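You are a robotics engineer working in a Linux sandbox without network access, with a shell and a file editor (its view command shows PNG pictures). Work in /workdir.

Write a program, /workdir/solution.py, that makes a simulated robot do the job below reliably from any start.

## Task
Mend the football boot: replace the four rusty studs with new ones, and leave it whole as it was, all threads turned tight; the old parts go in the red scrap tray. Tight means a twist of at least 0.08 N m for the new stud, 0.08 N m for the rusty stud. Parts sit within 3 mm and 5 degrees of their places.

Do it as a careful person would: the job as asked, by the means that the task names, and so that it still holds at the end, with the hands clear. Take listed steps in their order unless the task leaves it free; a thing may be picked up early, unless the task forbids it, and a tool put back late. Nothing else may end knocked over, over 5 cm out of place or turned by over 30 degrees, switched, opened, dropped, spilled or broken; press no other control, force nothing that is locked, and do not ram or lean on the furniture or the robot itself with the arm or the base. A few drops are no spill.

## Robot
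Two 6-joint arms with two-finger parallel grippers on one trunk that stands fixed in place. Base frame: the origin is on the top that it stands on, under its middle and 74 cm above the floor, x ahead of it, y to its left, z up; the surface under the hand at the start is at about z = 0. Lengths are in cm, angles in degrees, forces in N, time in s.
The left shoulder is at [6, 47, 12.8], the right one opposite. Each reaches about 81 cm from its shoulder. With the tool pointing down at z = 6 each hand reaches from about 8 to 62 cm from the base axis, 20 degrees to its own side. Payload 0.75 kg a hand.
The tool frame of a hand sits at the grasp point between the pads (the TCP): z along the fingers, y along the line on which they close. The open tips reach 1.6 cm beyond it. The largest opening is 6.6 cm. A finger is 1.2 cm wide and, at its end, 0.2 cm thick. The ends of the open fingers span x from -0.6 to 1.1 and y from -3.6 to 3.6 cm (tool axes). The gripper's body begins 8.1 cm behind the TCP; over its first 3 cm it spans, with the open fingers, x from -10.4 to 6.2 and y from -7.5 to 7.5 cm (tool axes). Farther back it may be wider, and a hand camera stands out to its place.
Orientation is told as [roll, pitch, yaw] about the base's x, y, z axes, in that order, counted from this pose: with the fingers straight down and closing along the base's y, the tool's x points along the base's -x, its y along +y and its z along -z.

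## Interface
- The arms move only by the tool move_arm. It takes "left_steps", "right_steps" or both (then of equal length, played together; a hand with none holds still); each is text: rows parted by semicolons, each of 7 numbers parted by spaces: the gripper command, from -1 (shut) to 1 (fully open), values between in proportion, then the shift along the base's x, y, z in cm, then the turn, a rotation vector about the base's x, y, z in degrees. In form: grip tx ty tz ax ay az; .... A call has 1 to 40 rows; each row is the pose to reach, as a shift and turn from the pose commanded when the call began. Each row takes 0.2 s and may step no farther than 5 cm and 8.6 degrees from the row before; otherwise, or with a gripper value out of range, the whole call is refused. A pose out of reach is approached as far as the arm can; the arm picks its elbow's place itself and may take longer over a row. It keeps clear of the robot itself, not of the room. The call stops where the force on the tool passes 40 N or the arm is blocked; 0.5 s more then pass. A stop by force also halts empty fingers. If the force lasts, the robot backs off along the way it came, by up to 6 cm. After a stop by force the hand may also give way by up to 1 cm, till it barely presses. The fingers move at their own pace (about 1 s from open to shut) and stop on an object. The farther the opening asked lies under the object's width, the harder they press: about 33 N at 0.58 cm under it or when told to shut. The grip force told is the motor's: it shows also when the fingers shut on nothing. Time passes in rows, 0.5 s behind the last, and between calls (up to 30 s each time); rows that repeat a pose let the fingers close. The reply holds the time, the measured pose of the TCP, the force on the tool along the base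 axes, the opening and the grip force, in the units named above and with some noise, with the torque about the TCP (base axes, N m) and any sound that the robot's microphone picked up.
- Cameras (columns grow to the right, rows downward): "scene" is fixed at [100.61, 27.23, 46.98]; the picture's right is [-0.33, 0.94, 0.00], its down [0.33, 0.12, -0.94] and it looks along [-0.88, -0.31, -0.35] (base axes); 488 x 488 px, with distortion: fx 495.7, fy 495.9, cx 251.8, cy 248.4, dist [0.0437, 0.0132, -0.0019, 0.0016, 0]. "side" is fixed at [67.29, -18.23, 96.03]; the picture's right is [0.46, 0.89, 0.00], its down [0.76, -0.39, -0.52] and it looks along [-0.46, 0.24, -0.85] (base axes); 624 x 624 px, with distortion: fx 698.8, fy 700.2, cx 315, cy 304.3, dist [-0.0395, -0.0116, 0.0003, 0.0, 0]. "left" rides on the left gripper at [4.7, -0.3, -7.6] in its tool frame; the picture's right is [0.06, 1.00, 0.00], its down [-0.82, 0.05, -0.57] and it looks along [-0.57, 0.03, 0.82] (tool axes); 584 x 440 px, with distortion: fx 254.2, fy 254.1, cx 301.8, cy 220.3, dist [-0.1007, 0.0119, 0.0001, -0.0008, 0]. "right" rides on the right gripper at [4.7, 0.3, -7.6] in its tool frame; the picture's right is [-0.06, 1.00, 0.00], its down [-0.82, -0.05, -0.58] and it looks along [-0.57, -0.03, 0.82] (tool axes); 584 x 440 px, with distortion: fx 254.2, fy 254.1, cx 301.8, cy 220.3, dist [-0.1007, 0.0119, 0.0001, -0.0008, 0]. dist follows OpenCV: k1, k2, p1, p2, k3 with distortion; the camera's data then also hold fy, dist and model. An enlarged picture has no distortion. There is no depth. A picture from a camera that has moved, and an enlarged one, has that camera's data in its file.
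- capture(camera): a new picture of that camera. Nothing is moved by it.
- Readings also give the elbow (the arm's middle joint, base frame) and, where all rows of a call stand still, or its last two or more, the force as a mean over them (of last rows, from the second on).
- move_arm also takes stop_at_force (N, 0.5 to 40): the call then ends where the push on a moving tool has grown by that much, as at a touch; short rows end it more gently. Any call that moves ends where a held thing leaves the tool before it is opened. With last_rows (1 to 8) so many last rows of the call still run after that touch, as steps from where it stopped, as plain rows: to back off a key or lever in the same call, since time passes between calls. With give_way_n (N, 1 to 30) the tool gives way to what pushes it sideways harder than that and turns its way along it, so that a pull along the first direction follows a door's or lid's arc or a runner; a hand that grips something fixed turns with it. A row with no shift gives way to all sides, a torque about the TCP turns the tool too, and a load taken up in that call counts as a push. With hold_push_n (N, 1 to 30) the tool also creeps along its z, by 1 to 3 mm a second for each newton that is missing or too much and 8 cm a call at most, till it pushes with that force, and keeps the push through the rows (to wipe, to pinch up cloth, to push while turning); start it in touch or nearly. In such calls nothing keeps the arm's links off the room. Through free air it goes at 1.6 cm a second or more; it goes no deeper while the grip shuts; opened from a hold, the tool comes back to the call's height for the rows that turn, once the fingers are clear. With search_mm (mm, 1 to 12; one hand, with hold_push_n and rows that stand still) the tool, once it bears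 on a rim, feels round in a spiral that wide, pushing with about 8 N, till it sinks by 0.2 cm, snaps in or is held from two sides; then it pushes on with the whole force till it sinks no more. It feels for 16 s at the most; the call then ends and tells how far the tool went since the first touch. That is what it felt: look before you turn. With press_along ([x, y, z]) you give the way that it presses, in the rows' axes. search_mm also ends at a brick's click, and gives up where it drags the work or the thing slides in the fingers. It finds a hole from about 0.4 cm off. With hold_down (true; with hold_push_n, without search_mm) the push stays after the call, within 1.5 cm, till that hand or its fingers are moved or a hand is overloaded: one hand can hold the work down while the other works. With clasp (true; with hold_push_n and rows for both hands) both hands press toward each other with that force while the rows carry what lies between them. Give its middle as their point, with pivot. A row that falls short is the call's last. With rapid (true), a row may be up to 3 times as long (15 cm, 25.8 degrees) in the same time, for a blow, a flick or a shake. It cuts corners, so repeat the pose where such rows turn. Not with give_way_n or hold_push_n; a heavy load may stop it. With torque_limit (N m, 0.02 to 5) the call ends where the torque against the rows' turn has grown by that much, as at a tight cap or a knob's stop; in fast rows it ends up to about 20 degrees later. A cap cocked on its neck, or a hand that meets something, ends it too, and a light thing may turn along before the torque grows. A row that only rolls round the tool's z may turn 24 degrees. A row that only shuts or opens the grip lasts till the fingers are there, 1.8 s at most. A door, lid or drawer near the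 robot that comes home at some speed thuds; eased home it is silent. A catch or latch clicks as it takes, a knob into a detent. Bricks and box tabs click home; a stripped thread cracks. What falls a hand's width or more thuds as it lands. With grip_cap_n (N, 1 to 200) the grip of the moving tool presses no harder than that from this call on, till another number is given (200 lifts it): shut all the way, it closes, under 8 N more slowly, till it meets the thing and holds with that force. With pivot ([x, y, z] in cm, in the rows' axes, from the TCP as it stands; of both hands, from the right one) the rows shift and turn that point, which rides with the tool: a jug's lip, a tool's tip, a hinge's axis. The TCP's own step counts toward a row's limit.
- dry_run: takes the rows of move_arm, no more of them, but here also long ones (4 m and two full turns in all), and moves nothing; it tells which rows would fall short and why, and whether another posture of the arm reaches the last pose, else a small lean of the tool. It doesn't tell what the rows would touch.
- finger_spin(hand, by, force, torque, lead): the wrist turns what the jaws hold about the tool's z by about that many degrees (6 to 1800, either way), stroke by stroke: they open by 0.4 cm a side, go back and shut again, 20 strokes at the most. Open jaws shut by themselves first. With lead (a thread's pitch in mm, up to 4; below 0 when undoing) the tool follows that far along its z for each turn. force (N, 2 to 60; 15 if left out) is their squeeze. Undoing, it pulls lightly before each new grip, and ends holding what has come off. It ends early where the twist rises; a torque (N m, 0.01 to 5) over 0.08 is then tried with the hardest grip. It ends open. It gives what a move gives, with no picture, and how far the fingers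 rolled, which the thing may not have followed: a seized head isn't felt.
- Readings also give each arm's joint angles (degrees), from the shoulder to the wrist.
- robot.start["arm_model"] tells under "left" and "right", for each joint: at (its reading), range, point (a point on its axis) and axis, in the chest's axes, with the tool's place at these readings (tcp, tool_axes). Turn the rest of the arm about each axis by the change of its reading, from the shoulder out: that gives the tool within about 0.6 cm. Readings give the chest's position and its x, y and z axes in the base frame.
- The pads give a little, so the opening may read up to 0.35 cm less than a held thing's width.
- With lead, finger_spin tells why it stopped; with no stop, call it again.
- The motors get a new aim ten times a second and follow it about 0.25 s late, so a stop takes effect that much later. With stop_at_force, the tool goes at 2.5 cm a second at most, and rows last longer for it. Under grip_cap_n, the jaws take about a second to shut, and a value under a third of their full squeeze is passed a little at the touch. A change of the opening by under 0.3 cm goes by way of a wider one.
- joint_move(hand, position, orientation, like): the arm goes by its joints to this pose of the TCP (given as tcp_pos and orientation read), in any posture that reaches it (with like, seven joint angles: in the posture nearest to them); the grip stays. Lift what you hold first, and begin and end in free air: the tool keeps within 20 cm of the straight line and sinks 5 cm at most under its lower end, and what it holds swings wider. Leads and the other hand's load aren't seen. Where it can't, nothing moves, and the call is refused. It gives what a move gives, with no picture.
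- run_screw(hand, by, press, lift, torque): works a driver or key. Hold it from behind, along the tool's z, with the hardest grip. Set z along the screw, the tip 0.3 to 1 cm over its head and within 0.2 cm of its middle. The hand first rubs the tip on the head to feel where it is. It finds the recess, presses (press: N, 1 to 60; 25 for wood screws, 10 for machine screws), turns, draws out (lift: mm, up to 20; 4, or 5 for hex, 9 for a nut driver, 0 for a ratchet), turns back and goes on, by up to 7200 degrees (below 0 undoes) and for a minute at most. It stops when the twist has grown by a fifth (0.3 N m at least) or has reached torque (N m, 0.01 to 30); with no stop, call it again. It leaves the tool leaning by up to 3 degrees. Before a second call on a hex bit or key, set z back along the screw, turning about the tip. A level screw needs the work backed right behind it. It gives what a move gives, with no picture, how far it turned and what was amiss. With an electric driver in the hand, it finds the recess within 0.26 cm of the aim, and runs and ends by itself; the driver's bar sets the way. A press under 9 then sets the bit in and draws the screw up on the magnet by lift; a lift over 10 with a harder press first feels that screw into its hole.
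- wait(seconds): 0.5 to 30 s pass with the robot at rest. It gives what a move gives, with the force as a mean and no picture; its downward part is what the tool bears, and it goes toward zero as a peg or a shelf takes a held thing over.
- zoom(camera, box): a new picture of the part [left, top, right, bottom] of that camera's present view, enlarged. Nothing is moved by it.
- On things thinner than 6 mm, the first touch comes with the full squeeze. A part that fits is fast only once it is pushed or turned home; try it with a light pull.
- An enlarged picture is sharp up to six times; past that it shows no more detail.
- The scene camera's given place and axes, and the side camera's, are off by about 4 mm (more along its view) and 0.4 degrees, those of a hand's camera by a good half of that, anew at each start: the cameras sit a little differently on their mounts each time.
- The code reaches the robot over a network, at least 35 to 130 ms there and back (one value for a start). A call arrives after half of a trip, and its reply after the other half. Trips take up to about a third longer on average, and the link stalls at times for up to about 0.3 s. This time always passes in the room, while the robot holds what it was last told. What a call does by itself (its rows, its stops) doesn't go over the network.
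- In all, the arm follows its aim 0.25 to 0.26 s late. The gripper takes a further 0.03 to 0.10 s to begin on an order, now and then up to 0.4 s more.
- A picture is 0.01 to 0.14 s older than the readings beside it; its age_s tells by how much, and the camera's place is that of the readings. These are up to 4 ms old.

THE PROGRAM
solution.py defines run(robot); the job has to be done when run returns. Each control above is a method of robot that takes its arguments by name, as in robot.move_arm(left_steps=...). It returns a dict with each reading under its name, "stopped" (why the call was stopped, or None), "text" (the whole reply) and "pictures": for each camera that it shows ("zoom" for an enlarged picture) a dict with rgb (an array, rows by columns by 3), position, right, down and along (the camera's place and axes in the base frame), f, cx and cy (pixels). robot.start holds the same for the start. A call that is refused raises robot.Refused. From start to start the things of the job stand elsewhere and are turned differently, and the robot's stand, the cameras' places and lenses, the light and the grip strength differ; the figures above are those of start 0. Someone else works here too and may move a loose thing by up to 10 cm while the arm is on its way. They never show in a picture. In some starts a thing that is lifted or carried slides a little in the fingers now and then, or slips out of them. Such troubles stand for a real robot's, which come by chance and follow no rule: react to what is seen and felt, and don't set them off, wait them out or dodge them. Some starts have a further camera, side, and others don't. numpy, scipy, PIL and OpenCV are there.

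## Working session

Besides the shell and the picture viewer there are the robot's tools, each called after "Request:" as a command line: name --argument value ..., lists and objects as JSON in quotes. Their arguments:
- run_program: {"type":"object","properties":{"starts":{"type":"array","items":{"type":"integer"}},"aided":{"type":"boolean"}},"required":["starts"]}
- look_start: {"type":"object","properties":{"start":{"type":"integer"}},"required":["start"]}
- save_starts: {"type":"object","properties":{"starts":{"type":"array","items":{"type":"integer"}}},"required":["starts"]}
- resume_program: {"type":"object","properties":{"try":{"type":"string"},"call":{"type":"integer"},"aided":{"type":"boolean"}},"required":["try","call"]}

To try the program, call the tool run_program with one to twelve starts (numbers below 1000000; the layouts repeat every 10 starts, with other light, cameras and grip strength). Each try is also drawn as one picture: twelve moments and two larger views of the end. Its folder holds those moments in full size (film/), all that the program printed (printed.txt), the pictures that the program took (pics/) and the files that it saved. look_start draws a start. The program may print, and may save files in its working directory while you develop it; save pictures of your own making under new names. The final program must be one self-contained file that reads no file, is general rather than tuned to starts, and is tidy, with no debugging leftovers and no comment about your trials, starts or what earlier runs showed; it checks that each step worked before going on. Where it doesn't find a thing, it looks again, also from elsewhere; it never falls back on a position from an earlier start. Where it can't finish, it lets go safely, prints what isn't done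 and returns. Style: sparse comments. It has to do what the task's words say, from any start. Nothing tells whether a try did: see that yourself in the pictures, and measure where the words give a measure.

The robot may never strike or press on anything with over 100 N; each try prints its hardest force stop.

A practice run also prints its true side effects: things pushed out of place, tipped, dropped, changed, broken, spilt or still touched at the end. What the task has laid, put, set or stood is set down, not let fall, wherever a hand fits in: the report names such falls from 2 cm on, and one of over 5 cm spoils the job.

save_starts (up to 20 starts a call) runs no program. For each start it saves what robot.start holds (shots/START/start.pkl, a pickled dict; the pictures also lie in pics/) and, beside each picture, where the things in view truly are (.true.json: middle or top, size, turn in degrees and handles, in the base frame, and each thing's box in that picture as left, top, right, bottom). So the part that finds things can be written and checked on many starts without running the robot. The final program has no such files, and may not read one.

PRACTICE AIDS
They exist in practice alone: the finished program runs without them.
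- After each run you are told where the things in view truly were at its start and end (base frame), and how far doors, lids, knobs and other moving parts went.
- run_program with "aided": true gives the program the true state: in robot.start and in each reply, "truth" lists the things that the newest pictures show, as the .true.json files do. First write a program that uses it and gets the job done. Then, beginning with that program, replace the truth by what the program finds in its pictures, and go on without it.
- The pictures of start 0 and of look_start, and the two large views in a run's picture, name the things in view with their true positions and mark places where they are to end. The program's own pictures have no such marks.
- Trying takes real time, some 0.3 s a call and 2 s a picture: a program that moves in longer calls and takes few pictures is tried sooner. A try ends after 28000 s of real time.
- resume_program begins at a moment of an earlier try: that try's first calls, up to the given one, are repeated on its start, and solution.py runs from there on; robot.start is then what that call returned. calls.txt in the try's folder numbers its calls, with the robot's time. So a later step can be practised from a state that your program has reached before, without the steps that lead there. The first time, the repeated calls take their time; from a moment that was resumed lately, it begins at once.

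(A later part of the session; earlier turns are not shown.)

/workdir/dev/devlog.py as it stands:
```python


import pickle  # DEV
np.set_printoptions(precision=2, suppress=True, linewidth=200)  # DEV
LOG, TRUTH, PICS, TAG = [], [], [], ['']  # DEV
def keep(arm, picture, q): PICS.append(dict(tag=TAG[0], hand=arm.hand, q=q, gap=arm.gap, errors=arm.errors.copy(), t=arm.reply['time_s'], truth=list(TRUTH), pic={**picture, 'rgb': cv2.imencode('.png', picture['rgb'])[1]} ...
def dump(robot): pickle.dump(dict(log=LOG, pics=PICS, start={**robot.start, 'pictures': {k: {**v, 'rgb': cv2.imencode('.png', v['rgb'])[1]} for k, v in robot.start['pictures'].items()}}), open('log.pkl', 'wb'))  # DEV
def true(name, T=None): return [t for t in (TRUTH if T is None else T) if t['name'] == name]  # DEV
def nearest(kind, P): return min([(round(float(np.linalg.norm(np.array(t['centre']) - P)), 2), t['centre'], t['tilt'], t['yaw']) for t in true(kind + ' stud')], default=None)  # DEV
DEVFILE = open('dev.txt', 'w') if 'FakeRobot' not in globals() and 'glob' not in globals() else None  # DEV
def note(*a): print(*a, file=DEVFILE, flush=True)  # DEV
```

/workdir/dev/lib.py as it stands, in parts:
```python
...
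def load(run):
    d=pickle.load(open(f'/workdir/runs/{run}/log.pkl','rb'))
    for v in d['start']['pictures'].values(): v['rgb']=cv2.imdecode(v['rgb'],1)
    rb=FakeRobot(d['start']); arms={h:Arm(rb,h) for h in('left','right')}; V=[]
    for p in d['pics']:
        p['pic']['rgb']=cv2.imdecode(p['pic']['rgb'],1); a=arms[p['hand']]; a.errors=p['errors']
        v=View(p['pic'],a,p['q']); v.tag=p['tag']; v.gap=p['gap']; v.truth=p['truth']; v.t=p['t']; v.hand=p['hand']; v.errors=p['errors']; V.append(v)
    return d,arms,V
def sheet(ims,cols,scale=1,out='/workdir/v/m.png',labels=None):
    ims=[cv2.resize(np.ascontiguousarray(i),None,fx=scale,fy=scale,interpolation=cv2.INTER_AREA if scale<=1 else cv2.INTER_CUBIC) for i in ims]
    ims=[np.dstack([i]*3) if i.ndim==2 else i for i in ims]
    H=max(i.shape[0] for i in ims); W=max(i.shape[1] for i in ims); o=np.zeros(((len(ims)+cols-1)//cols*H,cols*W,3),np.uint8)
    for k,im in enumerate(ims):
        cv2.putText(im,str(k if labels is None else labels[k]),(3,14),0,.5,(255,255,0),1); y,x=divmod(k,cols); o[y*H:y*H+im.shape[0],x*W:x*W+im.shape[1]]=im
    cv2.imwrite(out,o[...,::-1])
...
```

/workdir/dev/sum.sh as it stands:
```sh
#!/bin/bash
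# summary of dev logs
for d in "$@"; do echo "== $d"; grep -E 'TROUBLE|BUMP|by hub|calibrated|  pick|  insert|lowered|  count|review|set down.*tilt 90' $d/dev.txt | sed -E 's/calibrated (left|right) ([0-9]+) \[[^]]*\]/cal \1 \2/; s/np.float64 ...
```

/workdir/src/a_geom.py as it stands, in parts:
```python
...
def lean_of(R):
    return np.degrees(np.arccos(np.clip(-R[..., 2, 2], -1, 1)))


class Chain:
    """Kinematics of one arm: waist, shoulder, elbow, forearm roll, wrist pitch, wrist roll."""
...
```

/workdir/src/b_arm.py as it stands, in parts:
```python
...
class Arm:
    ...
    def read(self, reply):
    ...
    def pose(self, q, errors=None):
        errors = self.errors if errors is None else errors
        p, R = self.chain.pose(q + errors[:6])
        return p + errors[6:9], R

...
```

```bash
cd /workdir; cat > dev/t15.py <<'EOF'
exec(open('dev/lib.py').read())
d,arms,V=load(sys.argv[1])
ims=[]; labels=[]
for v in V:
    if v.tag in sys.argv[2].split(','):
        ims.append(v.rgb); labels.append('%s %.0f %s'%(v.tag,v.t,v.hand[0]))
a,b=(int(sys.argv[3]),int(sys.argv[4])) if len(sys.argv)>3 else (0,99)
print(len(ims)); sheet(ims[a:b],int(sys.argv[6]) if len(sys.argv)>6 else 3,float(sys.argv[5]) if len(sys.argv)>5 else .8,labels=labels[a:b])
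EOF
python3 dev/t15.py 025_start21 insert 0 9 1 2; grep -n -B3 -A12 'insert 0' runs/025_start21/dev.txt | cut -c1-250
```

```text
4
104-  pick left new pitch 0 lean 0 cost 0.7 3.2 shift [-0.01  0.04  0.  ] match 0.79 (0.36, [41.9, 32.5, 2.0], 0, -160.0)
105-     gap 1.62 [ 0.02 -0.04  0.07] 32.6
106-  find boot left 0.82 (array([37.35,  4.35, -0.1 ,  0.48,  0.93,  0.14]), np.float64(1.0))
107:  insert 0 left pitch 0 cost 0.1 shift [ 0.31 -0.12 -1.06] [37.64  4.22 -0.91 -0.8  -0.    0.06] stud off (array([-0.33, -0.  ,  1.02]), 1)
108-TROUBLE the socket is out of reach
109-STEP empty_hand ['left'] 845.2
110-  set down left [18.  14.   0.9] tilt 0 lean 0 [-0.01  0.01  0.17] 1.62 853.5
111-STEP fit [] 856.3
112-  inspect left new [17.96 13.95  0.99] tilt 0 0 match 0.72 [(0.79, 0), (0.64, 111), (0.6, 111), (0.43, 90)] (0.32, [17.7, 13.8, 1.1], 0, 124.0)
113-  costs [[99, 99, 99], [99, 99, 99], [99, 99, 99]]
114-TROUBLE a new stud lies where the fingers cannot take it
115-STEP fit [] 866.6
116-  inspect left new [49.97 19.2   0.9 ] tilt 0 0 match 0.76 [(0.82, 0), (0.53, 111), (0.5, 111), (0.39, 90)] (0.35, [49.7, 19.1, 1.1], 0, 111.0)
117-  costs [[99, 99, 99], [99, 99, 99], [99, 99, 99]]
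118-TROUBLE a new stud lies where the fingers cannot take it
119-STEP fit [] 897.6
```

View /workdir/v/m.png

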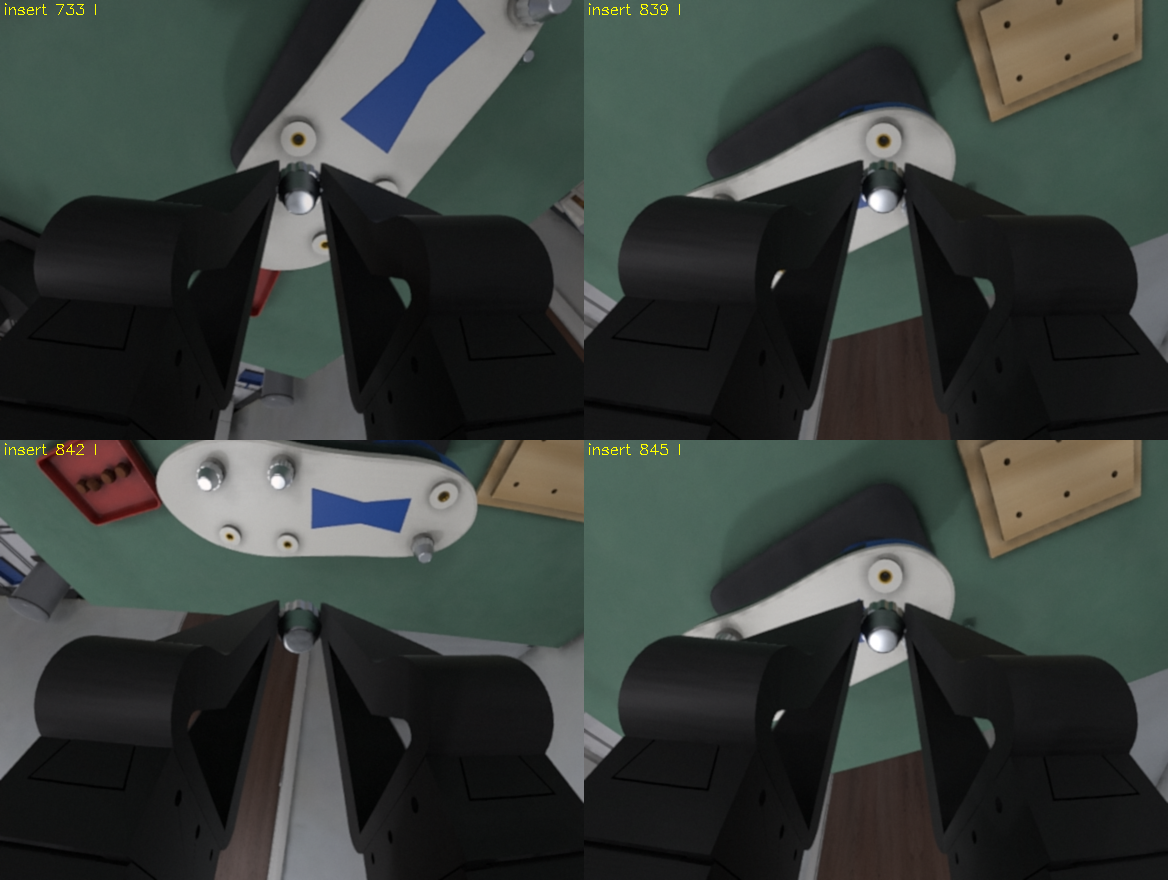

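```bash
cd /workdir; W=230 dev/sum.sh runs/025_start27 runs/025_start29 | grep -v 'by hub'; grep '  tray' runs/025_start27/dev.txt | cut -c1-200
```

```text
== runs/025_start27
cal right 11 [31.48 -0.31  0.    0.    0.   -0.09] 1.1353435868236277 ['rusty', 'new', 'rusty', 'rusty', 'new', 'rusty']
cal left 11 [32.74 -0.27  0.    0.    0.    0.11] 0.7448317668909906 ['rusty', 'new', 'rusty', 'rusty', 'new', 'rusty']
  pick right rusty pitch 0 lean 0 cost 0.5 3.2 shift [-0.03  0.01  0.  ] match 0.81 (0.62, [16.7, -0.5, 0.9], 0, -77.0)
TROUBLE the tray is not where it was seen
  pick right rusty pitch 0 lean 0 cost 0.3 3.2 shift [-0.01  0.01  0.  ] match 0.81 (0.58, [14.5, -16.1, 0.9], 0, -30.0)
TROUBLE the tray is not where it was seen
  pick right rusty pitch 0 lean 0 cost 0.0 3.2 shift [0.03 0.04 0.  ] match 0.89 (0.55, [50.7, -34.3, 0.9], 0, -90.0)
TROUBLE the tray is not where it was seen
  pick right rusty pitch 0 lean 0 cost 0.0 3.2 shift [-0.01  0.01  0.  ] match 0.86 (0.57, [50.6, -34.3, 0.9], 0, -90.0)
TROUBLE the tray is not where it was seen
  pick right rusty pitch 0 lean 0 cost 0.0 3.2 shift [0.03 0.01 0.  ] match 0.87 (0.51, [50.6, -34.3, 0.9], 0, -90.0)
TROUBLE the tray is not where it was seen
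  pick right rusty pitch 0 lean 0 cost 0.0 3.2 shift [0.03 0.   0.  ] match 0.87 (0.54, [50.5, -34.3, 0.9], 0, -90.0)
TROUBLE the tray is not where it was seen
  pick right rusty pitch 0 lean 0 cost 0.0 3.2 shift [-0.02  0.02  0.  ] match 0.88 (0.6, [50.7, -34.3, 0.9], 0, -90.0)
       BUMP 1187.2 [  51.18   17.5    64.38  -18.84   91.88 -110.79] [ 39.77 -15.14  25.12] stopped (right hand): the held thing left the tool; the commanded pose is now the measured
TROUBLE the right arm stopped (right hand): the held thing left the tool; the commanded pose is now the measured one
  count 3 [('scrap', ([2.16, 2.02]), (114.48000000000002)), ('scrap', ([2.19, 2.07, 2.07]), (114.80000000000003))]
TROUBLE no loose rusty stud is to be seen
  pick left new pitch 0 lean 0 cost 0.0 3.2 shift [ 0.12 -0.02  0.  ] match -1.00 (9.44, [35.2, 41.8, 1.1], 0, -53.0)
TROUBLE the stud is no longer where it was seen
  pick left new pitch 0 lean 0 cost 0.0 3.2 shift [-0.02  0.04  0.  ] match 0.76 (0.71, [35.2, 41.8, 1.1], 0, -53.0)
TROUBLE the socket cannot be placed exactly
  pick left new pitch 0 lean 0 cost 0.1 3.2 shift [0.01 0.01 0.  ] match 0.76 (0.73, [50.7, 37.6, 1.1], 0, -58.0)
  insert 0 left pitch 0 cost 0.1 shift [ 0.01  0.04 -0.23] [31.61 -0.34 -0.14 -0.49 -0.05  0.26] stud off (([-0.07,  0.05,  0.5 ]), 1)
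     lowered 0 0 [-0.08  0.01  0.54] 1.6 13.7
  pick left new pitch 5 lean 5 cost 0.5 3.2 shift [-0.06  0.03  0.  ] match 0.71 (0.74, [45.4, 8.7, 1.1], 0, 70.0)
  insert 2 left pitch 5 cost 0.5 shift [-0.06  0.07  0.05] [31.43 -0.26  0.01 -0.64  0.27 -0.01] stud off (([-0.04, -0.03, -0.02]), 1)
     lowered 0 0 [-0.07 -0.02 -0.02] 1.64 12.8
  pick left new pitch 15 lean 15 cost 1.3 3.2 shift [-0.02 -0.02  0.  ] match 0.72 (0.74, [40.5, 16.9, 1.1], 0, 142.0)
  insert 3 left pitch 15 cost 1.0 shift [ 0.05  0.   -0.04] [31.51 -0.33  0.01  1.98  0.16 -0.68] stud off (([0.12, 0.  , 0.07]), 1)
     lowered 0 0 [-0.05  0.06  0.04] 1.64 17.1
  pick left new pitch 40 lean 50 cost 5.3 3.2 shift [0.  0.2 0. ] match 0.97 (0.68, [44.6, 26.4, 0.9], 90, -170.0)
TROUBLE the socket cannot be placed exactly
  pick left new pitch 25 lean 25 cost 1.6 3.2 shift [0.07 0.   0.  ] match 0.75 (0.66, [48.5, 29.8, 1.1], 0, 151.0)
TROUBLE the socket cannot be placed exactly
  pick left new pitch 25 lean 25 cost 1.7 3.2 shift [ 0.01 -0.02  0.  ] match 0.75 (0.7, [48.5, 27.7, 1.1], 0, 151.0)
TROUBLE the socket cannot be placed exactly
  pick left new pitch 25 lean 25 cost 1.6 3.2 shift [0.02 0.01 0.  ] match 0.75 (0.68, [48.4, 29.7, 1.1], 0, 151.0)
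TROUBLE the socket cannot be placed exactly
  pick left new pitch -20 lean 20 cost 1.8 3.2 shift [0.01 0.01 0.  ] match 0.79 (0.76, [48.6, 29.6, 1.1], 0, 166.0)
  insert 5 left pitch -20 cost 1.4 shift [ 0.89 -1.69 -2.53] [32.37 -1.85 -2.22  2.26  0.33 -0.13] stud off (([-0.79,  0.02,  2.74]), 0)
TROUBLE the socket is out of reach
== runs/025_start29
cal right 11 [31.49 -0.61  0.    0.    0.   -0.13] 0.8297529124878513 ['rusty', 'new', 'rusty', 'rusty', 'new', 'rusty']
cal left 11 [32.26 -0.57  0.    0.    0.   -0.13] 0.7929152805750158 ['rusty', 'new', 'rusty', 'rusty', 'new', 'rusty']
  pick right rusty pitch 0 lean 0 cost 0.3 3.2 shift [-0.04  0.02  0.  ] match 0.78 (0.62, [16.4, -0.1, 0.9], 0, -78.0)
  pick right rusty pitch 15 lean 15 cost 1.0 3.2 shift [-0.04 -0.03  0.  ] match 0.88 (0.64, [16.6, -0.2, 0.9], 0, -15.0)
  pick left new pitch -5 lean 5 cost 0.3 3.2 shift [-0.03  0.04  0.  ] match 0.80 (0.49, [40.2, 36.8, 1.1], 0, -66.0)
  insert 2 left pitch -5 cost 0.3 shift [-0.1  -0.    0.28] [31.43 -0.59  0.23 -0.39  0.04 -0.42] stud off (([ 0.13, -0.04, -0.12]), 1)
     lowered 0 0 [ 0.07  0.01 -0.11] 1.62 10.9
  pick left new pitch 0 lean 0 cost 0.9 3.2 shift [0.01 0.05 0.  ] match 0.77 (0.41, [13.3, 25.7, 0.6], 0, -164.0)
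TROUBLE the socket cannot be placed exactly
  pick left new pitch 0 lean 0 cost 0.0 3.2 shift [-0.03  0.04  0.  ] match 0.77 (0.45, [50.5, 34.0, 1.1], 0, -104.0)
  insert 0 left pitch 0 cost 0.1 shift [ 0.1  -0.14 -0.22] [31.61 -0.66 -0.13 -0.45 -0.06 -0.1 ] stud off (([-0.19,  0.08,  0.36]), 1)
       BUMP 989.0 [57.13 17.33 78.59 -0.27 85.47 29.01] [29.28  9.9  16.79] stopped (left hand): the force on the tool passed its limit at 40 N (the readings are from
     lowered 0 0 [-0.1   0.06  0.36] 1.65 -8.1
     lowered 0.28 0 [ 0.03 -0.01  0.38] 1.65 16.4
     lowered -0.28 0 [-0.01  0.05  0.4 ] 1.62 16.0
     lowered 0 0.28 [-0.02  0.06  0.41] 1.62 10.5
     lowered 0 -0.28 [0.1  0.23 0.36] 1.62 16.2
  pick left new pitch -10 lean 10 cost 0.6 3.2 shift [-0.02  0.05  0.  ] match 0.80 (0.49, [42.7, 24.6, 1.1], 0, 176.0)
  insert 3 left pitch -10 cost 0.9 shift [ 0.04 -0.01  0.04] [31.5  -0.6  -0.   -0.51 -1.62 -0.14] stud off (([ 0.04, -0.01,  0.77]), 1)
     lowered 0 0 [-0.03  0.06 -0.01] 1.65 8.6
  pick left new pitch -20 lean 20 cost 1.6 3.2 shift [ 0.03 -0.04  0.  ] match 0.71 (0.41, [41.8, 13.3, 1.1], 0, -18.0)
  insert 5 left pitch -20 cost 1.8 shift [ 0.83 -1.36 -1.82] [32.3  -1.9  -1.75  2.12  0.33 -0.17] stud off (([-0.88,  0.04,  2.3 ]), 1)
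TROUBLE the socket is out of reach
TROUBLE a new stud lies where the fingers cannot take it
TROUBLE a new stud lies where the fingers cannot take it
TROUBLE a new stud lies where the fingers cannot take it
TROUBLE a new stud lies where the fingers cannot take it
TROUBLE a new stud lies where the fingers cannot take it
  tray [ 31.55 -32.85 -22.5 ] 0.56 [ 31.55 -32.85 -22.5 ] [([32.0, -33.3, 1.2], -112.0)]
  tray [ 31.55 -33.15 -18.5 ] 0.65 [ 31.55 -32.85 -22.5 ] [([32.1, -33.3, 1.2], -112.0)]
  tray [ 30.95 -32.85 -14.5 ] 0.36 [ 31.55 -32.85 -22.5 ] [([32.1, -33.2, 1.2], -112.0)]
  tray [ 32.75 -30.15 -18.5 ] 0.57 [ 31.55 -32.85 -22.5 ] [([32.1, -33.2, 1.2], -112.0)]
  tray [ 32.9 -30.  -18.5] 0.56 [ 31.7 -32.7 -22.5] [([32.1, -33.2, 1.2], -112.0)]
  tray [ 32.9 -30.  -22.5] 0.56 [ 31.7 -32.7 -22.5] [([32.1, -33.2, 1.2], -112.0)]
  tray [ 32.9 -30.  -18.5] 0.56 [ 31.7 -32.7 -22.5] [([32.1, -33.2, 1.2], -112.0)]
  tray [ 32.75 -30.3  -18.5 ] 0.54 [ 31.85 -32.7  -22.5 ] [([32.1, -33.2, 1.2], -112.0)]
  tray [ 32.9 -30.  -22.5] 0.56 [ 31.7 -32.7 -22.5] [([32.1, -33.2, 1.2], -112.0)]
  tray [ 32.9 -30.  -22.5] 0.56 [ 31.7 -32.7 -22.5] [([32.1, -33.2, 1.2], -112.0)]
  tray [ 32.9 -30.  -18.5] 0.56 [ 31.7 -32.7 -22.5] [([32.1, -33.2, 1.2], -112.0)]
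  tray [ 32.6  -30.75 -18.5 ] 0.54 [ 31.7  -32.85 -22.5 ] [([32.1, -33.2, 1.2], -112.0)]
  tray [ 32.9 -30.  -18.5] 0.55 [ 31.7 -32.7 -22.5] [([32.1, -33.2, 1.2], -112.0)]
  tray [ 32.9 -30.  -22.5] 0.56 [ 31.7 -32.7 -22.5] [([32.1, -33.2, 1.2], -112.0)]
  tray [ 32.9 -30.  -18.5] 0.56 [ 31.7 -32.7 -22.5] [([32.1, -33.2, 1.2], -112.0)]
  tray [ 32.9 -30.  -18.5] 0.56 [ 31.7 -32.7 -22.5] [([32.1, -33.2, 1.2], -112.0)]
  tray [ 32.6 -30.6 -18.5] 0.54 [ 31.7 -32.7 -22.5] [([32.1, -33.2, 1.2], -112.0)]
  tray [ 32.9 -30.  -22.5] 0.57 [ 31.7 -32.7 -22.5] [([32.1, -33.2, 1.2], -112.0)]
  tray [ 32.9 -30.  -18.5] 0.56 [ 31.7 -32.7 -22.5] [([32.1, -33.2, 1.2], -112.0)]
  tray [ 32.9 -30.  -22.5] 0.56 [ 31.7 -32.7 -22.5] [([32.1, -33.2, 1.2], -112.0)]
  tray [ 32.9 -30.  -22.5] 0.56 [ 31.7 -32.7 -22.5] [([32.1, -33.2, 1.2], -112.0)]
  tray [ 32.9 -30.  -22.5] 0.56 [ 31.7 -32.7 -22.5] [([32.1, -33.2, 1.2], -112.0)]
  tray [ 32.9  -30.15 -22.5 ] 0.56 [ 31.7  -32.85 -22.5 ] [([32.1, -33.2, 1.2], -112.0)]
  tray [ 32.9 -30.  -18.5] 0.56 [ 31.7 -32.7 -22.5] [([32.1, -33.2, 1.2], -112.0)]
  tray [ 32.  -32.7 -22.5] 0.79 [ 31.7 -32.7 -22.5] [([32.1, -33.2, 1.2], -112.0)]
```

```bash
cd /workdir; W=230 dev/sum.sh runs/025_start24 | grep -v 'by hub'; grep -E 'STEP|costs|inspect|stock' runs/025_start24/dev.txt | cut -c1-230
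```

```text
== runs/025_start24
cal right 11 [37.21  3.48  0.    0.    0.   -0.06] 1.0154365367458744 ['rusty', 'new', 'rusty', 'rusty', 'new', 'rusty']
cal left 11 [37.06  4.13  0.    0.    0.    0.09] 0.7041981956072145 ['rusty', 'new', 'rusty', 'rusty', 'new', 'rusty']
  pick right rusty pitch 0 lean 0 cost 0.1 3.2 shift [-0.03  0.04  0.  ] match 0.67 (0.71, [17.7, 0.5, 0.9], 0, -69.0)
TROUBLE the stud has slipped out of the fingers
  pick right rusty pitch 0 lean 0 cost 0.1 3.2 shift [-0.01  0.04  0.  ] match 0.68 (0.74, [17.9, 0.7, 0.9], 0, -120.0)
       BUMP 637.1 [ 49.12  47.39  23.61   7.72 108.51 165.04] [40.15 -3.99 17.95] stopped (right hand): the held thing left the tool; the commanded pose is now the measured
TROUBLE the right arm stopped (right hand): the held thing left the tool; the commanded pose is now the measured one
TROUBLE the stud has slipped out of the fingers
  pick left new pitch 0 lean 0 cost 0.1 3.2 shift [-0.03  0.03  0.  ] match 0.74 (0.76, [48.5, 24.6, 1.1], 0, -2.0)
  insert 2 left pitch 0 cost 0.0 shift [-0.12  0.06 -0.28] [37.21  3.49 -0.1   0.45 -0.53  0.14] stud off (([-0.05,  0.09,  0.03]), 1)
     lowered 0 0 [-0.04  0.04  0.06] 1.62 9.3
  pick left new pitch 55 lean 35 cost 2.4 3.2 shift [ 0.04 -0.02  0.  ] match 0.97 (0.82, [26.4, 28.6, 0.9], 90, 91.0)
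  insert 0 left pitch 55 cost 3.7 shift [-0.08 -0.07  0.17] [37.17  3.44  0.09  0.45  0.02  0.5 ] stud off (([-0.03,  0.04,  0.22]), 2)
     lowered 0 0 [-0.03  0.06  0.06] 1.62 11.2
  pick left new pitch 130 lean 50 cost 2.8 3.2 shift [0.12 0.07 0.  ] match 1.12 (0.81, [43.9, 28.6, 1.1], 180, 97.0)
  set down left [52.  42.   0.9] tilt 90 lean 40 [0.11 0.02 0.4 ] 1.62 1056.3
  pick left new pitch 55 lean 35 cost 2.7 3.2 shift [ 0.01 -0.06  0.  ] match 0.90 (0.76, [52.1, 42.6, 0.9], 90, 60.0)
  insert 3 left pitch 55 cost 4.4 shift [-0.02  0.01  0.08] [37.21  3.52  0.    0.4  -0.06 -0.14] stud off (([-0.27, -0.04,  0.21]), 2)
     lowered 0 0 [-0.02  0.1   0.22] 1.62 8.9
       BUMP 1190.7 [ 52.7   41.98  35.81  -1.68  99.25 127.49] [39.81  3.13 17.76] stopped (left hand): the force on the tool passed its limit at 40 N (the readings are from
TROUBLE the left arm stopped (left hand): the force on the tool passed its limit at 40 N (the readings are from after the stop); the commanded pose is now the measured one
TROUBLE a new stud lies where the fingers cannot take it
TROUBLE a new stud lies where the fingers cannot take it
TROUBLE a new stud lies where the fingers cannot take it
TROUBLE a new stud lies where the fingers cannot take it
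TROUBLE a new stud lies where the fingers cannot take it
TROUBLE a new stud lies where the fingers cannot take it
TROUBLE a new stud lies where the fingers cannot take it
STEP learn ['right'] 0.0
STEP look_round ['right'] 33.4
  stock None [ 39.95 -25.95   3.  ] []
STEP learn ['left'] 52.6
STEP look_round ['left'] 88.5
  stock [36.2 32.1  1.5] [ 39.95 -25.95   3.  ] [('new', array([26.8, 27.8]), np.float64(1.5)), ('new', array([44.23, 27.98]), np.float64(1.4)), ('new', array([49.  , 23.82]), np.float64(1.3)), ('new', array([42.96, 18.72]), np.fl
STEP remove [0] 107.6
STEP scrap [] 200.8
  inspect right rusty [17.87 -0.21  1.08] tilt 0 0 match 0.63 [(1.81, 0), (1.8, 90), (1.77, 90)] (0.75, [17.7, 0.5, 0.9], 0, -69.0)
STEP remove [2] 241.5
STEP remove [2] 368.5
STEP remove [3] 400.8
STEP scrap [] 500.9
  inspect right rusty [17.98 -0.05  1.07] tilt 0 0 match 0.63 [(1.81, 0), (1.78, 90), (1.77, 90)] (0.77, [17.9, 0.7, 0.9], 0, -120.0)
STEP remove [5] 541.1
STEP remove [5] 640.2
STEP remove [5] 695.1
STEP fit [] 747.5
  inspect left new [26.49 27.83  1.03] tilt 90 4 match 0.95 [(1.56, 90), (1.37, 180), (1.34, 90), (1.15, 111)] (0.79, [26.4, 28.6, 0.9], 90, 91.0)
  inspect left new [44.11 27.88  1.45] tilt 180 6 match 0.92 [(2.14, 180), (1.62, 90), (1.55, 90), (1.43, 111)] (0.83, [43.9, 28.6, 1.1], 180, 97.0)
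  inspect left new [48.75 23.85  1.08] tilt 0 0 match 0.72 [(0.79, 0), (0.63, 111), (0.57, 111), (0.41, 90)] (0.8, [48.5, 24.6, 1.1], 0, -2.0)
  inspect left new [43.04 18.58  1.04] tilt 90 121 match 0.91 [(1.54, 90), (1.27, 111), (1.25, 180), (1.24, 90)] (0.99, [42.7, 19.5, 0.9], 90, -151.0)
  costs [[5.8, 5.8, 6.1, 8.6], [99.0, 99.0, 99.0, 99.0], [0.2, 0.1, 1.1, 2.0], [99.0, 99.0, 99.0, 99.0]]
STEP finish [2] 826.4
STEP fit [] 904.6
  costs [[6.2, 6.7, 9.2], [99.0, 99.0, 99.0], [99.0, 99.0, 99.0]]
STEP finish [0] 939.3
STEP fit [] 1017.6
  costs [[99, 99], [99, 99]]
STEP fit [] 1059.5
  inspect left new [52.19 41.96  1.19] tilt 90 -32 match 0.91 [(1.62, 90), (1.38, 180), (1.34, 111), (1.31, 90)] (0.71, [52.1, 42.6, 0.9], 90, 60.0)
  costs [[99.0, 99.0], [7.1, 9.5]]
STEP finish [3] 1102.3
STEP finish [3] 1190.7
STEP fit [] 1211.9
  costs [[99]]
STEP fit [] 1211.9
  inspect right new [41.07 -4.52 -4.17] tilt 111 115 match 0.07 [(0.04, 111), (0.01, 111), (-0.0, 0), (-0.0, 90)] (20.48, [40.5, 2.4, 15.1], 0, -122.0)
  inspect right new [38.33 -6.67 -1.9 ] tilt 111 131 match 0.01 [(0.01, 111), (-0.0, 0), (-0.0, 90), (-0.0, 90)] (17.86, [34.1, -3.2, 15.1], 0, -90.0)
  inspect left new [43.   18.59  0.98] tilt 90 120 match 0.89 [(1.41, 90), (1.12, 90), (1.11, 180), (1.11, 111)] (0.96, [42.7, 19.5, 0.9], 90, -151.0)
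  costs [[99]]
STEP fit [] 1249.3
  inspect left new [43.02 18.56  0.92] tilt 90 121 match 0.91 [(1.44, 90), (1.15, 90), (1.14, 180), (1.13, 111)] (0.99, [42.7, 19.5, 0.9], 90, -151.0)
  costs [[99]]
STEP fit [] 1263.2
  inspect left new [43.   18.55  1.  ] tilt 90 119 match 0.91 [(1.52, 90), (1.25, 90), (1.25, 111), (1.25, 180)] (1.0, [42.7, 19.5, 0.9], 90, -151.0)
  costs [[99]]
STEP fit [] 1275.9
  inspect left new [43.   18.58  1.01] tilt 90 118 match 0.91 [(1.56, 90), (1.29, 111), (1.26, 180), (1.26, 90)] (0.98, [42.7, 19.5, 0.9], 90, -151.0)
  costs [[99]]
STEP fit [] 1284.5
  inspect left new [43.03 18.56  1.1 ] tilt 90 119 match 0.95 [(1.57, 90), (1.24, 180), (1.22, 90), (1.14, 111)] (1.02, [42.7, 19.5, 0.9], 90, -151.0)
  costs [[99]]
STEP fit [] 1296.4
  inspect left new [42.99 18.55  1.04] tilt 90 119 match 0.87 [(1.5, 90), (1.2, 111), (1.2, 90), (1.19, 180)] (1.0, [42.7, 19.5, 0.9], 90, -151.0)
  costs [[99]]
```

```bash
cd /workdir; awk '/STEP remove \[2\] 241/,/STEP remove \[3\]/' runs/025_start24/dev.txt | cut -c1-210; echo ......; awk '/STEP remove \[5\] 541/,/STEP fit/' runs/025_start24/dev.txt | cut -c1-210; echo ....;  awk '/STEP finish \[3\] 1102/,/STEP fit/' runs/025_start24/dev.txt | cut -c1-210
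```

```text
STEP remove [2] 241.5
  seat 2 right 2 [37.29  3.53  0.06  0.14  0.82  0.39] rusty [([37.0, 4.3, 7.3], -90.0)]
     hold 2 right gap 0.0 [-0.32  0.14  0.95] trim 0.00 [6.1, 12.3, 12.6] 256.6
  seat 2 right 2 [37.28  3.48  0.14  0.18  0.34  0.3 ] rusty [([37.0, 4.3, 7.3], -90.0)]
     hold 2 right gap 1.93 [-0.03  0.02 -0.5 ] trim 0.00 [11.2, 18.1, 5.7] 276.1
  seat 2 right 2 [37.26  3.52 -0.07  0.25  1.83  0.37] rusty [([37.0, 4.3, 7.3], -90.0)]
     hold 2 right gap 1.62 [-0.01  0.07  0.32] trim 0.20 [9.0, 15.1, 9.1] 299.2
     hold 2 right gap 1.62 [ 0.    0.03 -0.15] trim 0.20 [-5.8, -7.3, -3.2] 313.9
     hold 2 right gap 1.93 [ 0.01  0.07 -0.9 ] trim 0.20 [12.6, 19.7, 5.5] 332.6
     hold 2 right gap 1.62 [ 0.01  0.06 -0.5 ] trim 0.40 [10.7, 16.5, 7.3] 342.7
     hold 2 right gap 1.6 [0.01 0.1  0.3 ] trim 0.40 [-6.0, -8.4, 0.2] 361.6
     pull False 1.09 0.0 [0.7, 1.6, -1.7] 365.4
TROUBLE the stud has slipped out of the fingers
STEP remove [2] 368.5
  seat 2 right 2 [37.29  3.5   0.14 -0.05  1.51  0.36] rusty [([37.0, 4.3, 7.3], -90.0)]
     hold 2 right gap 1.62 [-0.05 -0.03 -0.09] trim 0.40 [-10.4, -16.4, -8.5] 380.7
     pull False 1.54 1.62 [-2.4, -4.6, -3.2] 384.9
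  tray [ 39.95 -25.95   3.  ] 0.65 [ 39.95 -25.95   3.  ] [([40.0, -25.2, 1.2], -87.0)]
  set down right [ 39.88 -24.55   1.3 ] tilt 0 lean 0 [-0.02  0.05  0.41] 1.62 397.8
STEP remove [3] 400.8
......
STEP remove [5] 541.1
  seat 5 right 2 [37.29  3.49 -0.02  0.05  0.55  0.27] rusty [([37.0, 4.3, 7.3], -90.0)]
     hold 5 right gap 0.0 [-0.08  0.1   0.66] trim 0.40 [-5.2, -5.3, -2.4] 556.4
  seat 5 right 2 [37.28  3.52 -0.02  0.24  0.51  0.41] rusty [([37.0, 4.3, 7.3], -90.0)]
     hold 5 right gap 1.62 [-0.    0.06  0.09] trim 0.40 [-8.5, -9.3, -3.5] 574.7
     hold 5 right gap 1.88 [ 0.01  0.13 -0.99] trim 0.40 [12.9, 13.9, 1.9] 588.7
     hold 5 right gap 0.0 [-0.08  0.    0.53] trim 0.60 [-8.2, -10.8, -5.7] 598.8
  seat 5 right 2 [37.28  3.46  0.07 -0.04  0.48  0.41] rusty [([37.0, 4.3, 7.3], -90.0)]
     hold 5 right gap 0.0 [-0.01 -0.03  0.4 ] trim 0.60 [0.1, -0.3, 1.3] 615.9
  seat 5 right 2 [37.26  3.41  0.34  1.11  0.61  0.68] rusty [([37.0, 4.3, 7.3], -90.0)]
     hold 5 right gap 1.5 [-0.06  0.08 -0.12] trim 0.60 [0.6, 1.4, 0.9] 635.9
       BUMP 637.1 [ 49.12  47.39  23.61   7.72 108.51 165.04] [40.15 -3.99 17.95] stopped (right hand): the held thing left the tool; the commanded pose is now the measured
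TROUBLE the right arm stopped (right hand): the held thing left the tool; the commanded pose is now the measured one
STEP remove [5] 640.2
  seat 5 right 2 [37.27  3.48 -0.    0.12  0.71  0.38] rusty [([37.0, 4.3, 7.3], -90.0)]
     hold 5 right gap 1.62 [-0.03  0.02 -0.14] trim 0.40 [-12.5, -13.5, -7.9] 655.9
     hold 5 right gap 1.62 [-0.01  0.05 -0.48] trim 0.40 [14.2, 14.5, 7.6] 674.5
     hold 5 right gap 1.55 [0.   0.06 0.34] trim 0.40 [7.8, 10.9, 8.3] 688.9
     pull False 0.56 0.0 [7.2, 7.1, 0.8] 692.0
TROUBLE the stud has slipped out of the fingers
STEP remove [5] 695.1
  seat 5 right 2 [37.3   3.45  0.09 -0.25  0.66  0.5 ] rusty [([37.0, 4.3, 7.3], -90.0)]
     hold 5 right gap 1.65 [-0.06  0.12 -0.96] trim 0.40 [13.5, 16.0, 5.3] 711.2
     pull True 0.02 1.65 [-14.9, -15.7, -26.9] 715.5
     hold 5 right gap 1.62 [-0.04  0.09  0.02] trim 0.40 [10.5, 12.7, 8.2] 725.9
     pull False 0.71 1.62 [-3.0, -3.5, -6.3] 730.9
  tray [ 40.25 -25.65   3.  ] 0.35 [ 39.95 -25.95   3.  ] [([40.0, -25.2, 1.2], -87.0)]
  set down right [ 39.73 -21.76   1.3 ] tilt 0 lean 0 [0.07 0.08 0.44] 1.62 744.8
STEP fit [] 747.5
....
STEP finish [3] 1102.3
  seat 3 left 2 [37.2   3.47 -0.04  0.22  0.04  0.28] new [([37.0, 4.3, 7.3], -90.0)]
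     hold 3 left gap 1.62 [-0.02 -0.06 -0.04] trim 0.00 [11.3, -14.4, 8.6] 1120.5
     stroke 0 q6 -134 twist 0.02 1.65 None
     hold 3 left gap 1.62 [-0.03 -0.04 -0.27] trim 0.00 [11.4, -15.4, 7.2] 1132.7
     stroke 1 q6 -134 twist 0.06 1.62 None
     hold 3 left gap 1.62 [-0.04 -0.06  0.03] trim 0.00 [0.6, -2.8, 0.7] 1146.3
     stroke 2 q6 -134 twist 0.04 1.62 None
     hold 3 left gap 1.62 [-0.02 -0.01 -0.05] trim 0.00 [-9.2, 12.3, -6.4] 1157.3
     stroke 3 q6 -134 twist 0.02 1.62 None
     hold 3 left gap 1.62 [-0.05 -0.02  0.03] trim 0.00 [-7.4, 8.5, -2.7] 1172.6
     stroke 4 q6 -135 twist 0.06 1.62 None
     hold 3 left gap 1.62 [-0.04 -0.02  0.15] trim 0.00 [0.0, -1.4, -0.5] 1183.9
     stroke 5 q6 132 twist -0.14 1.62 stopped in row 5 (left hand): the torque grew by the amount asked; the
        twist 0.22 q6 129 1.62
        twist 0.23 q6 127 1.62
       BUMP 1190.7 [ 52.7   41.98  35.81  -1.68  99.25 127.49] [39.81  3.13 17.76] stopped (left hand): the force on the tool passed its limit at 40 N (the readings are from
TROUBLE the left arm stopped (left hand): the force on the tool passed its limit at 40 N (the readings are from after the stop); the commanded pose is now the measured one
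STEP finish [3] 1190.7
  seat 3 left 2 [37.2   3.49 -0.09  0.48 -0.03  0.22] new [([37.0, 4.3, 7.3], -90.0)]
     hold 3 left gap 1.62 [-0.03 -0.01  0.02] trim 0.00 [2.0, -3.0, 0.7] 1206.3
     stroke 5 q6 157 twist -0.14 1.62 stopped in row 3 (left hand): the torque grew by the amount asked; the
        twist 0.34 q6 155 1.62
        twist 0.35 q6 153 1.62
STEP fit [] 1211.9
```

```bash
cd /workdir; python3 dev/t15.py 025_start27 insert,tray 0 200 1 2 >/dev/null; cat > dev/t16.py <<'EOF'
exec(open('dev/lib.py').read())
d,arms,V=load(sys.argv[1])
for i,v in enumerate(V):
    if v.tag in sys.argv[2].split(',') : print(i,v.tag,v.hand[0],round(v.t),end=' | ')
EOF
python3 dev/t16.py 025_start27 insert
```

```text
282 insert l 1346 | 283 insert l 1349 | 284 insert l 1352 | 285 insert l 1356 | 286 insert l 1361 | 287 insert l 1364 | 288 insert l 1367 | 289 insert l 1373 | 290 insert l 1381 | 291 insert l 1385 | 292 insert l 1388 | 297 insert l 1435 | 298 insert l 1437 | 299 insert l 1442 | 300 insert l 1446 | 301 insert l 1450 | 302 insert l 1455 | 303 insert l 1459 | 304 insert l 1463 | 305 insert l 1468 | 306 insert l 1470 | 307 insert l 1473 | 311 insert l 1588 | 315 insert l 1698 | 319 insert l 1812 | 320 insert l 1816 | 321 insert l 1820 | 322 insert l 1834 | 323 insert l 1849 | 324 insert l 1861 | 325 insert l 1873 | 326 insert l 1876 | 327 insert l 1879 | 328 insert l 1882 | 333 insert l 1920 | 334 insert l 1923 | 335 insert l 1926 | 336 insert l 1940 | 337 insert l 1953 | 338 insert l 1965 | 339 insert l 1977 | 340 insert l 1991 | 341 insert l 2005 | 342 insert l 2018 | 347 insert l 2067 | 348 insert l 2080 | 349 insert l 2094 | 350 insert l 2106 | 351 insert l 2117 | 352 insert l 2132 | 353 insert l 2147 | 354 insert l 2163 | 355 insert l 2179 | 356 insert l 2194 |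 361 insert l 2231 | 362 insert l 2244 | 363 insert l 2257 | 364 insert l 2270 | 365 insert l 2284 | 366 insert l 2288 | 367 insert l 2293 | 368 insert l 2295 | 369 insert l 2298 | 370 insert l 2303 | 375 insert l 2347 | 376 insert l 2352 | 377 insert l 2355 | 378 insert l 2359 | 
```

```bash
cd /workdir; cat > dev/t17.py <<'EOF'
exec(open('dev/lib.py').read())
d=pickle.load(open(f'/workdir/runs/{sys.argv[1]}/log.pkl','rb')); t0,t1=float(sys.argv[2]),float(sys.argv[3]); t=0
for e in d['log']:
    if e[0]=='send': t=e[5]
    if e[0]=='rows': t=e[5]
    if t0<=t<=t1:
        if e[0]=='send': print('  send %.1f'%t,'cmd-q',(e[3]-e[2])[:5],'moved',(e[4]-e[2])[:5],'q',e[4][[1,2,4]].round(1),e[7])
        elif e[0]=='settle': print('settle',e[1],e[2])
        elif e[0]=='rows': print('rows %.1f'%t,e[3],e[4][[1,2,4]].round(1))
EOF
python3 dev/t17.py 025_start24 246 257; python3 dev/t17.py 025_start24 318 333
```

```text
  send 246.3 cmd-q [ 0.   -1.62 -0.38  0.   -0.02] moved [-0.01  0.12 -2.04 -0.03  1.2 ] q [ 45.6  21.2 106.5] [-7.2, -12.8, -6.3]
  send 250.3 cmd-q [ 0.1  -1.64  2.2   0.02 -1.57] moved [ 0.02  0.41  2.62  0.03 -1.59] q [ 46.   23.8 104.9] [-4.5, -6.8, -6.6]
  send 251.1 cmd-q [ 0.   -1.62 -0.38  0.   -0.02] moved [ 0.03  0.23  0.29  0.08 -0.24] q [ 46.3  24.1 104.7] [9.1, 14.7, 6.3]
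  send 252.9 cmd-q [-0.05 -0.1  -2.11 -0.12  1.13] moved [ 0.    0.3  -1.47 -0.1   0.95] q [ 46.6  22.6 105.7] [-9.3, -13.9, -6.1]
  send 253.8 cmd-q [-0.05  2.35 -1.03 -0.    0.88] moved [ 0.05  3.45 -1.09  0.01  0.9 ] q [ 50.   21.5 106.5] [3.6, 6.9, 4.3]
settle 0 [ 0.03 -0.12  0.04 -0.1   0.04  0.03]
  send 254.6 cmd-q [-0.23 -2.14 -0.32 -0.02  0.44] moved [-0.03 -0.04 -0.14 -0.12  0.44] q [ 50.   21.4 107. ] [8.1, 12.6, 3.1]
settle 1 [ 0.04  0.02 -0.07  0.19  0.02 -0.01]
  send 255.4 cmd-q [ 0.   -1.65 -0.37  0.   -0.01] moved [ 0.   -0.03  0.21 -0.02 -0.16] q [ 50.   21.6 106.8] [5.7, 9.9, 2.7]
rows 256.6 0 [ 49.5  20.5 107.4]
  send 318.2 cmd-q [ 0.   -1.65 -0.38  0.   -0.01] moved [ 0.01 -0.24  0.43 -0.01 -0.21] q [ 48.8  23.5 105.6] [-5.1, -9.0, -1.3]
rows 319.2 3.2 [ 48.9  23.4 105.6]
  send 324.2 cmd-q [-0.   -3.09  0.68 -0.01 -0.6 ] moved [-0.05 -0.61  1.4   0.09 -0.98] q [ 48.3  24.8 104.6] [11.3, 18.8, 4.7]
settle 0 [-0.03 -0.04  0.22 -0.03 -0.07 -0.28]
  send 325.0 cmd-q [ 0.12 -2.76 -0.96 -0.15  0.44] moved [ 0.02 -0.32 -0.82  0.02  0.69] q [ 48.   24.  105.3] [0.3, -0.1, -2.9]
settle 1 [ 0.04  0.04 -0.51 -0.43  0.12 -0.1 ]
  send 325.8 cmd-q [ 0.05 -0.42  0.4  -0.22 -0.53] moved [ 0.01  0.42  1.59 -0.21 -1.13] q [ 48.4  25.6 104.2] [7.2, 10.2, 4.4]
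settle 2 [-0.06 -0.02  0.71  0.43 -0.15  0.  ]
  send 326.6 cmd-q [ 0.08 -2.95 -1.4   0.13  0.67] moved [-0.01 -0.28 -1.17  0.    0.83] q [ 48.1  24.4 105. ] [7.3, 10.8, 1.0]
settle 3 [-0.03  0.04 -0.16 -0.12  0.16  0.06]
  send 327.5 cmd-q [ 0.11 -0.77  0.06  0.14 -0.28] moved [ 0.04  0.11  0.6   0.07 -0.5 ] q [ 48.2  25.  104.5] [4.6, 7.0, 4.1]
settle 4 [-0.   -0.05  0.26  0.03 -0.01 -0.  ]
  send 328.3 cmd-q [-0.07 -2.72 -0.96  0.02  0.42] moved [-0.05 -0.39 -1.    0.01  0.69] q [ 47.8  24.  105.2] [-5.2, -7.9, -5.6]
settle 5 [-0.    0.04 -0.63 -0.58  0.34 -0.03]
  send 329.1 cmd-q [ 0.07 -0.35  0.52  0.   -0.51] moved [ 0.03  0.46  1.09 -0.08 -0.77] q [ 48.3  25.1 104.4] [5.0, 8.5, 4.0]
settle 6 [-0.05 -0.04  0.37  0.14  0.01  0.06]
  send 330.0 cmd-q [-0.   -2.78 -1.06  0.15  0.51] moved [-0.02 -0.41 -1.13  0.13  0.77] q [ 47.9  24.  105.2] [-4.8, -7.4, -6.4]
settle 7 [ 0.02  0.01 -0.61 -0.6   0.29  0.  ]
  send 330.8 cmd-q [ 0.02 -0.37  0.5  -0.07 -0.47] moved [ 0.04  0.33  0.63 -0.04 -0.38] q [ 48.2  24.6 104.8] [4.6, 6.8, 4.0]
settle 8 [ 0.02 -0.03  0.04 -0.07  0.03  0.01]
  send 331.6 cmd-q [ 0.   -1.65 -0.38  0.   -0.01] moved [-0.04  0.27  0.19 -0.   -0.19] q [ 48.5  24.8 104.6] [9.3, 14.4, 4.5]
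rows 332.6 0 [ 48.3  26.1 103.9]
```

```bash
cd /workdir; cat > dev/t18.py <<'EOF'
exec(open('dev/lib.py').read())
import re
rows=[]
for run in sorted(glob.glob('runs/02[3-9]_start*')+glob.glob('runs/03*_start*')):
    if len(sys.argv)>1 and not any(a in run for a in sys.argv[1:]): continue
    d=pickle.load(open(run+'/log.pkl','rb'))
    R={round(e[5],1):e for e in d['log'] if e[0]=='rows'}
    ch={h:Chain(d['start'],h) for h in ('left','right')}
    for l in open(run+'/dev.txt'):
        m=re.match(r'\s+hold (\d) (\w+) gap ([\d.]+) \[(.*?)\] trim (\S+) .* ([\d.]+)$',l)
        if m and float(m[6]) in R:
            e=R[float(m[6])]; err=np.array(m[4].split(),float)
            rows.append((e[4][2],lean_of(ch[m[2]].pose(e[4])[1]),float(m[3]),*err))
A=np.array(rows)
for a,b in ((0,25),(25,30),(30,35),(35,40),(40,50),(50,60),(60,75),(75,120)):
    B=A[(A[:,0]>=a)&(A[:,0]<b)]
    if len(B): print(a,b,len(B),'z rms %.2f max %.2f'%(np.sqrt((B[:,5]**2).mean()),np.abs(B[:,5]).max()),'xy max %.2f'%np.hypot(B[:,3],B[:,4]).max(),'bad gap',((B[:,2]<1.54)|(B[:,2]>1.85)).sum(),'lean',B[:,1].mean().round(1),B[:,1].max().round(1))
EOF
python3 dev/t18.py
```

```text
Traceback (most recent call last):
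  File "/workdir/dev/t18.py", line 6, in <module>
    d=pickle.load(open(run+'/log.pkl','rb'))
                  ~~~~^^^^^^^^^^^^^^^^^^^^^
FileNotFoundError: [Errno 2] No such file or directory: 'runs/023_start7/log.pkl'
```

```bash
cd /workdir; sed -i "s#    d=pickle.load(open(run+'/log.pkl','rb'))#    if not os.path.exists(run+'/log.pkl'): continue\n    d=pickle.load(open(run+'/log.pkl','rb'))#" dev/t18.py; python3 dev/t18.py; du -sh runs; df -h . | tail -1
```

```text
0 25 32 z rms 0.34 max 0.95 xy max 0.35 bad gap 6 lean 4.9 7.8
25 30 10 z rms 0.58 max 0.99 xy max 0.14 bad gap 3 lean 4.7 7.7
40 50 127 z rms 0.09 max 0.27 xy max 0.13 bad gap 1 lean 1.6 4.0
50 60 64 z rms 0.08 max 0.16 xy max 0.15 bad gap 0 lean 1.3 3.8
60 75 143 z rms 0.07 max 0.20 xy max 0.13 bad gap 0 lean 1.8 3.9
75 120 126 z rms 0.07 max 0.12 xy max 0.10 bad gap 0 lean 2.5 5.4
2.2G	runs
/dev/vda        252G  3.7G   78G   5% /
```

```bash
cd /workdir; cat > dev/t19.py <<'EOF'
exec(open('dev/lib.py').read())
d,arms,V=load(sys.argv[1]); idx=[int(a) for a in sys.argv[2].split(',')]
sheet([V[i].rgb for i in idx],int(sys.argv[4]) if len(sys.argv)>4 else 3,float(sys.argv[3]) if len(sys.argv)>3 else .7,labels=['%d %s %.0f'%(i,V[i].tag,V[i].t) for i in idx])
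EOF
python3 dev/t19.py 025_start27 282,284,307,319,321,333,347,375,378; python3 dev/t16.py 025_start27 tray | cut -c1-300
```

```text
44 tray r 249 | 47 tray r 340 | 50 tray r 437 | 53 tray r 528 | 54 tray r 532 | 55 tray r 534 | 56 tray r 537 | 57 tray r 539 | 58 tray r 542 | 59 tray r 544 | 60 tray r 547 | 61 tray r 552 | 62 tray r 555 | 63 tray r 557 | 64 tray r 560 | 65 tray r 563 | 66 tray r 565 | 67 tray r 568 | 68 tray r 57
```

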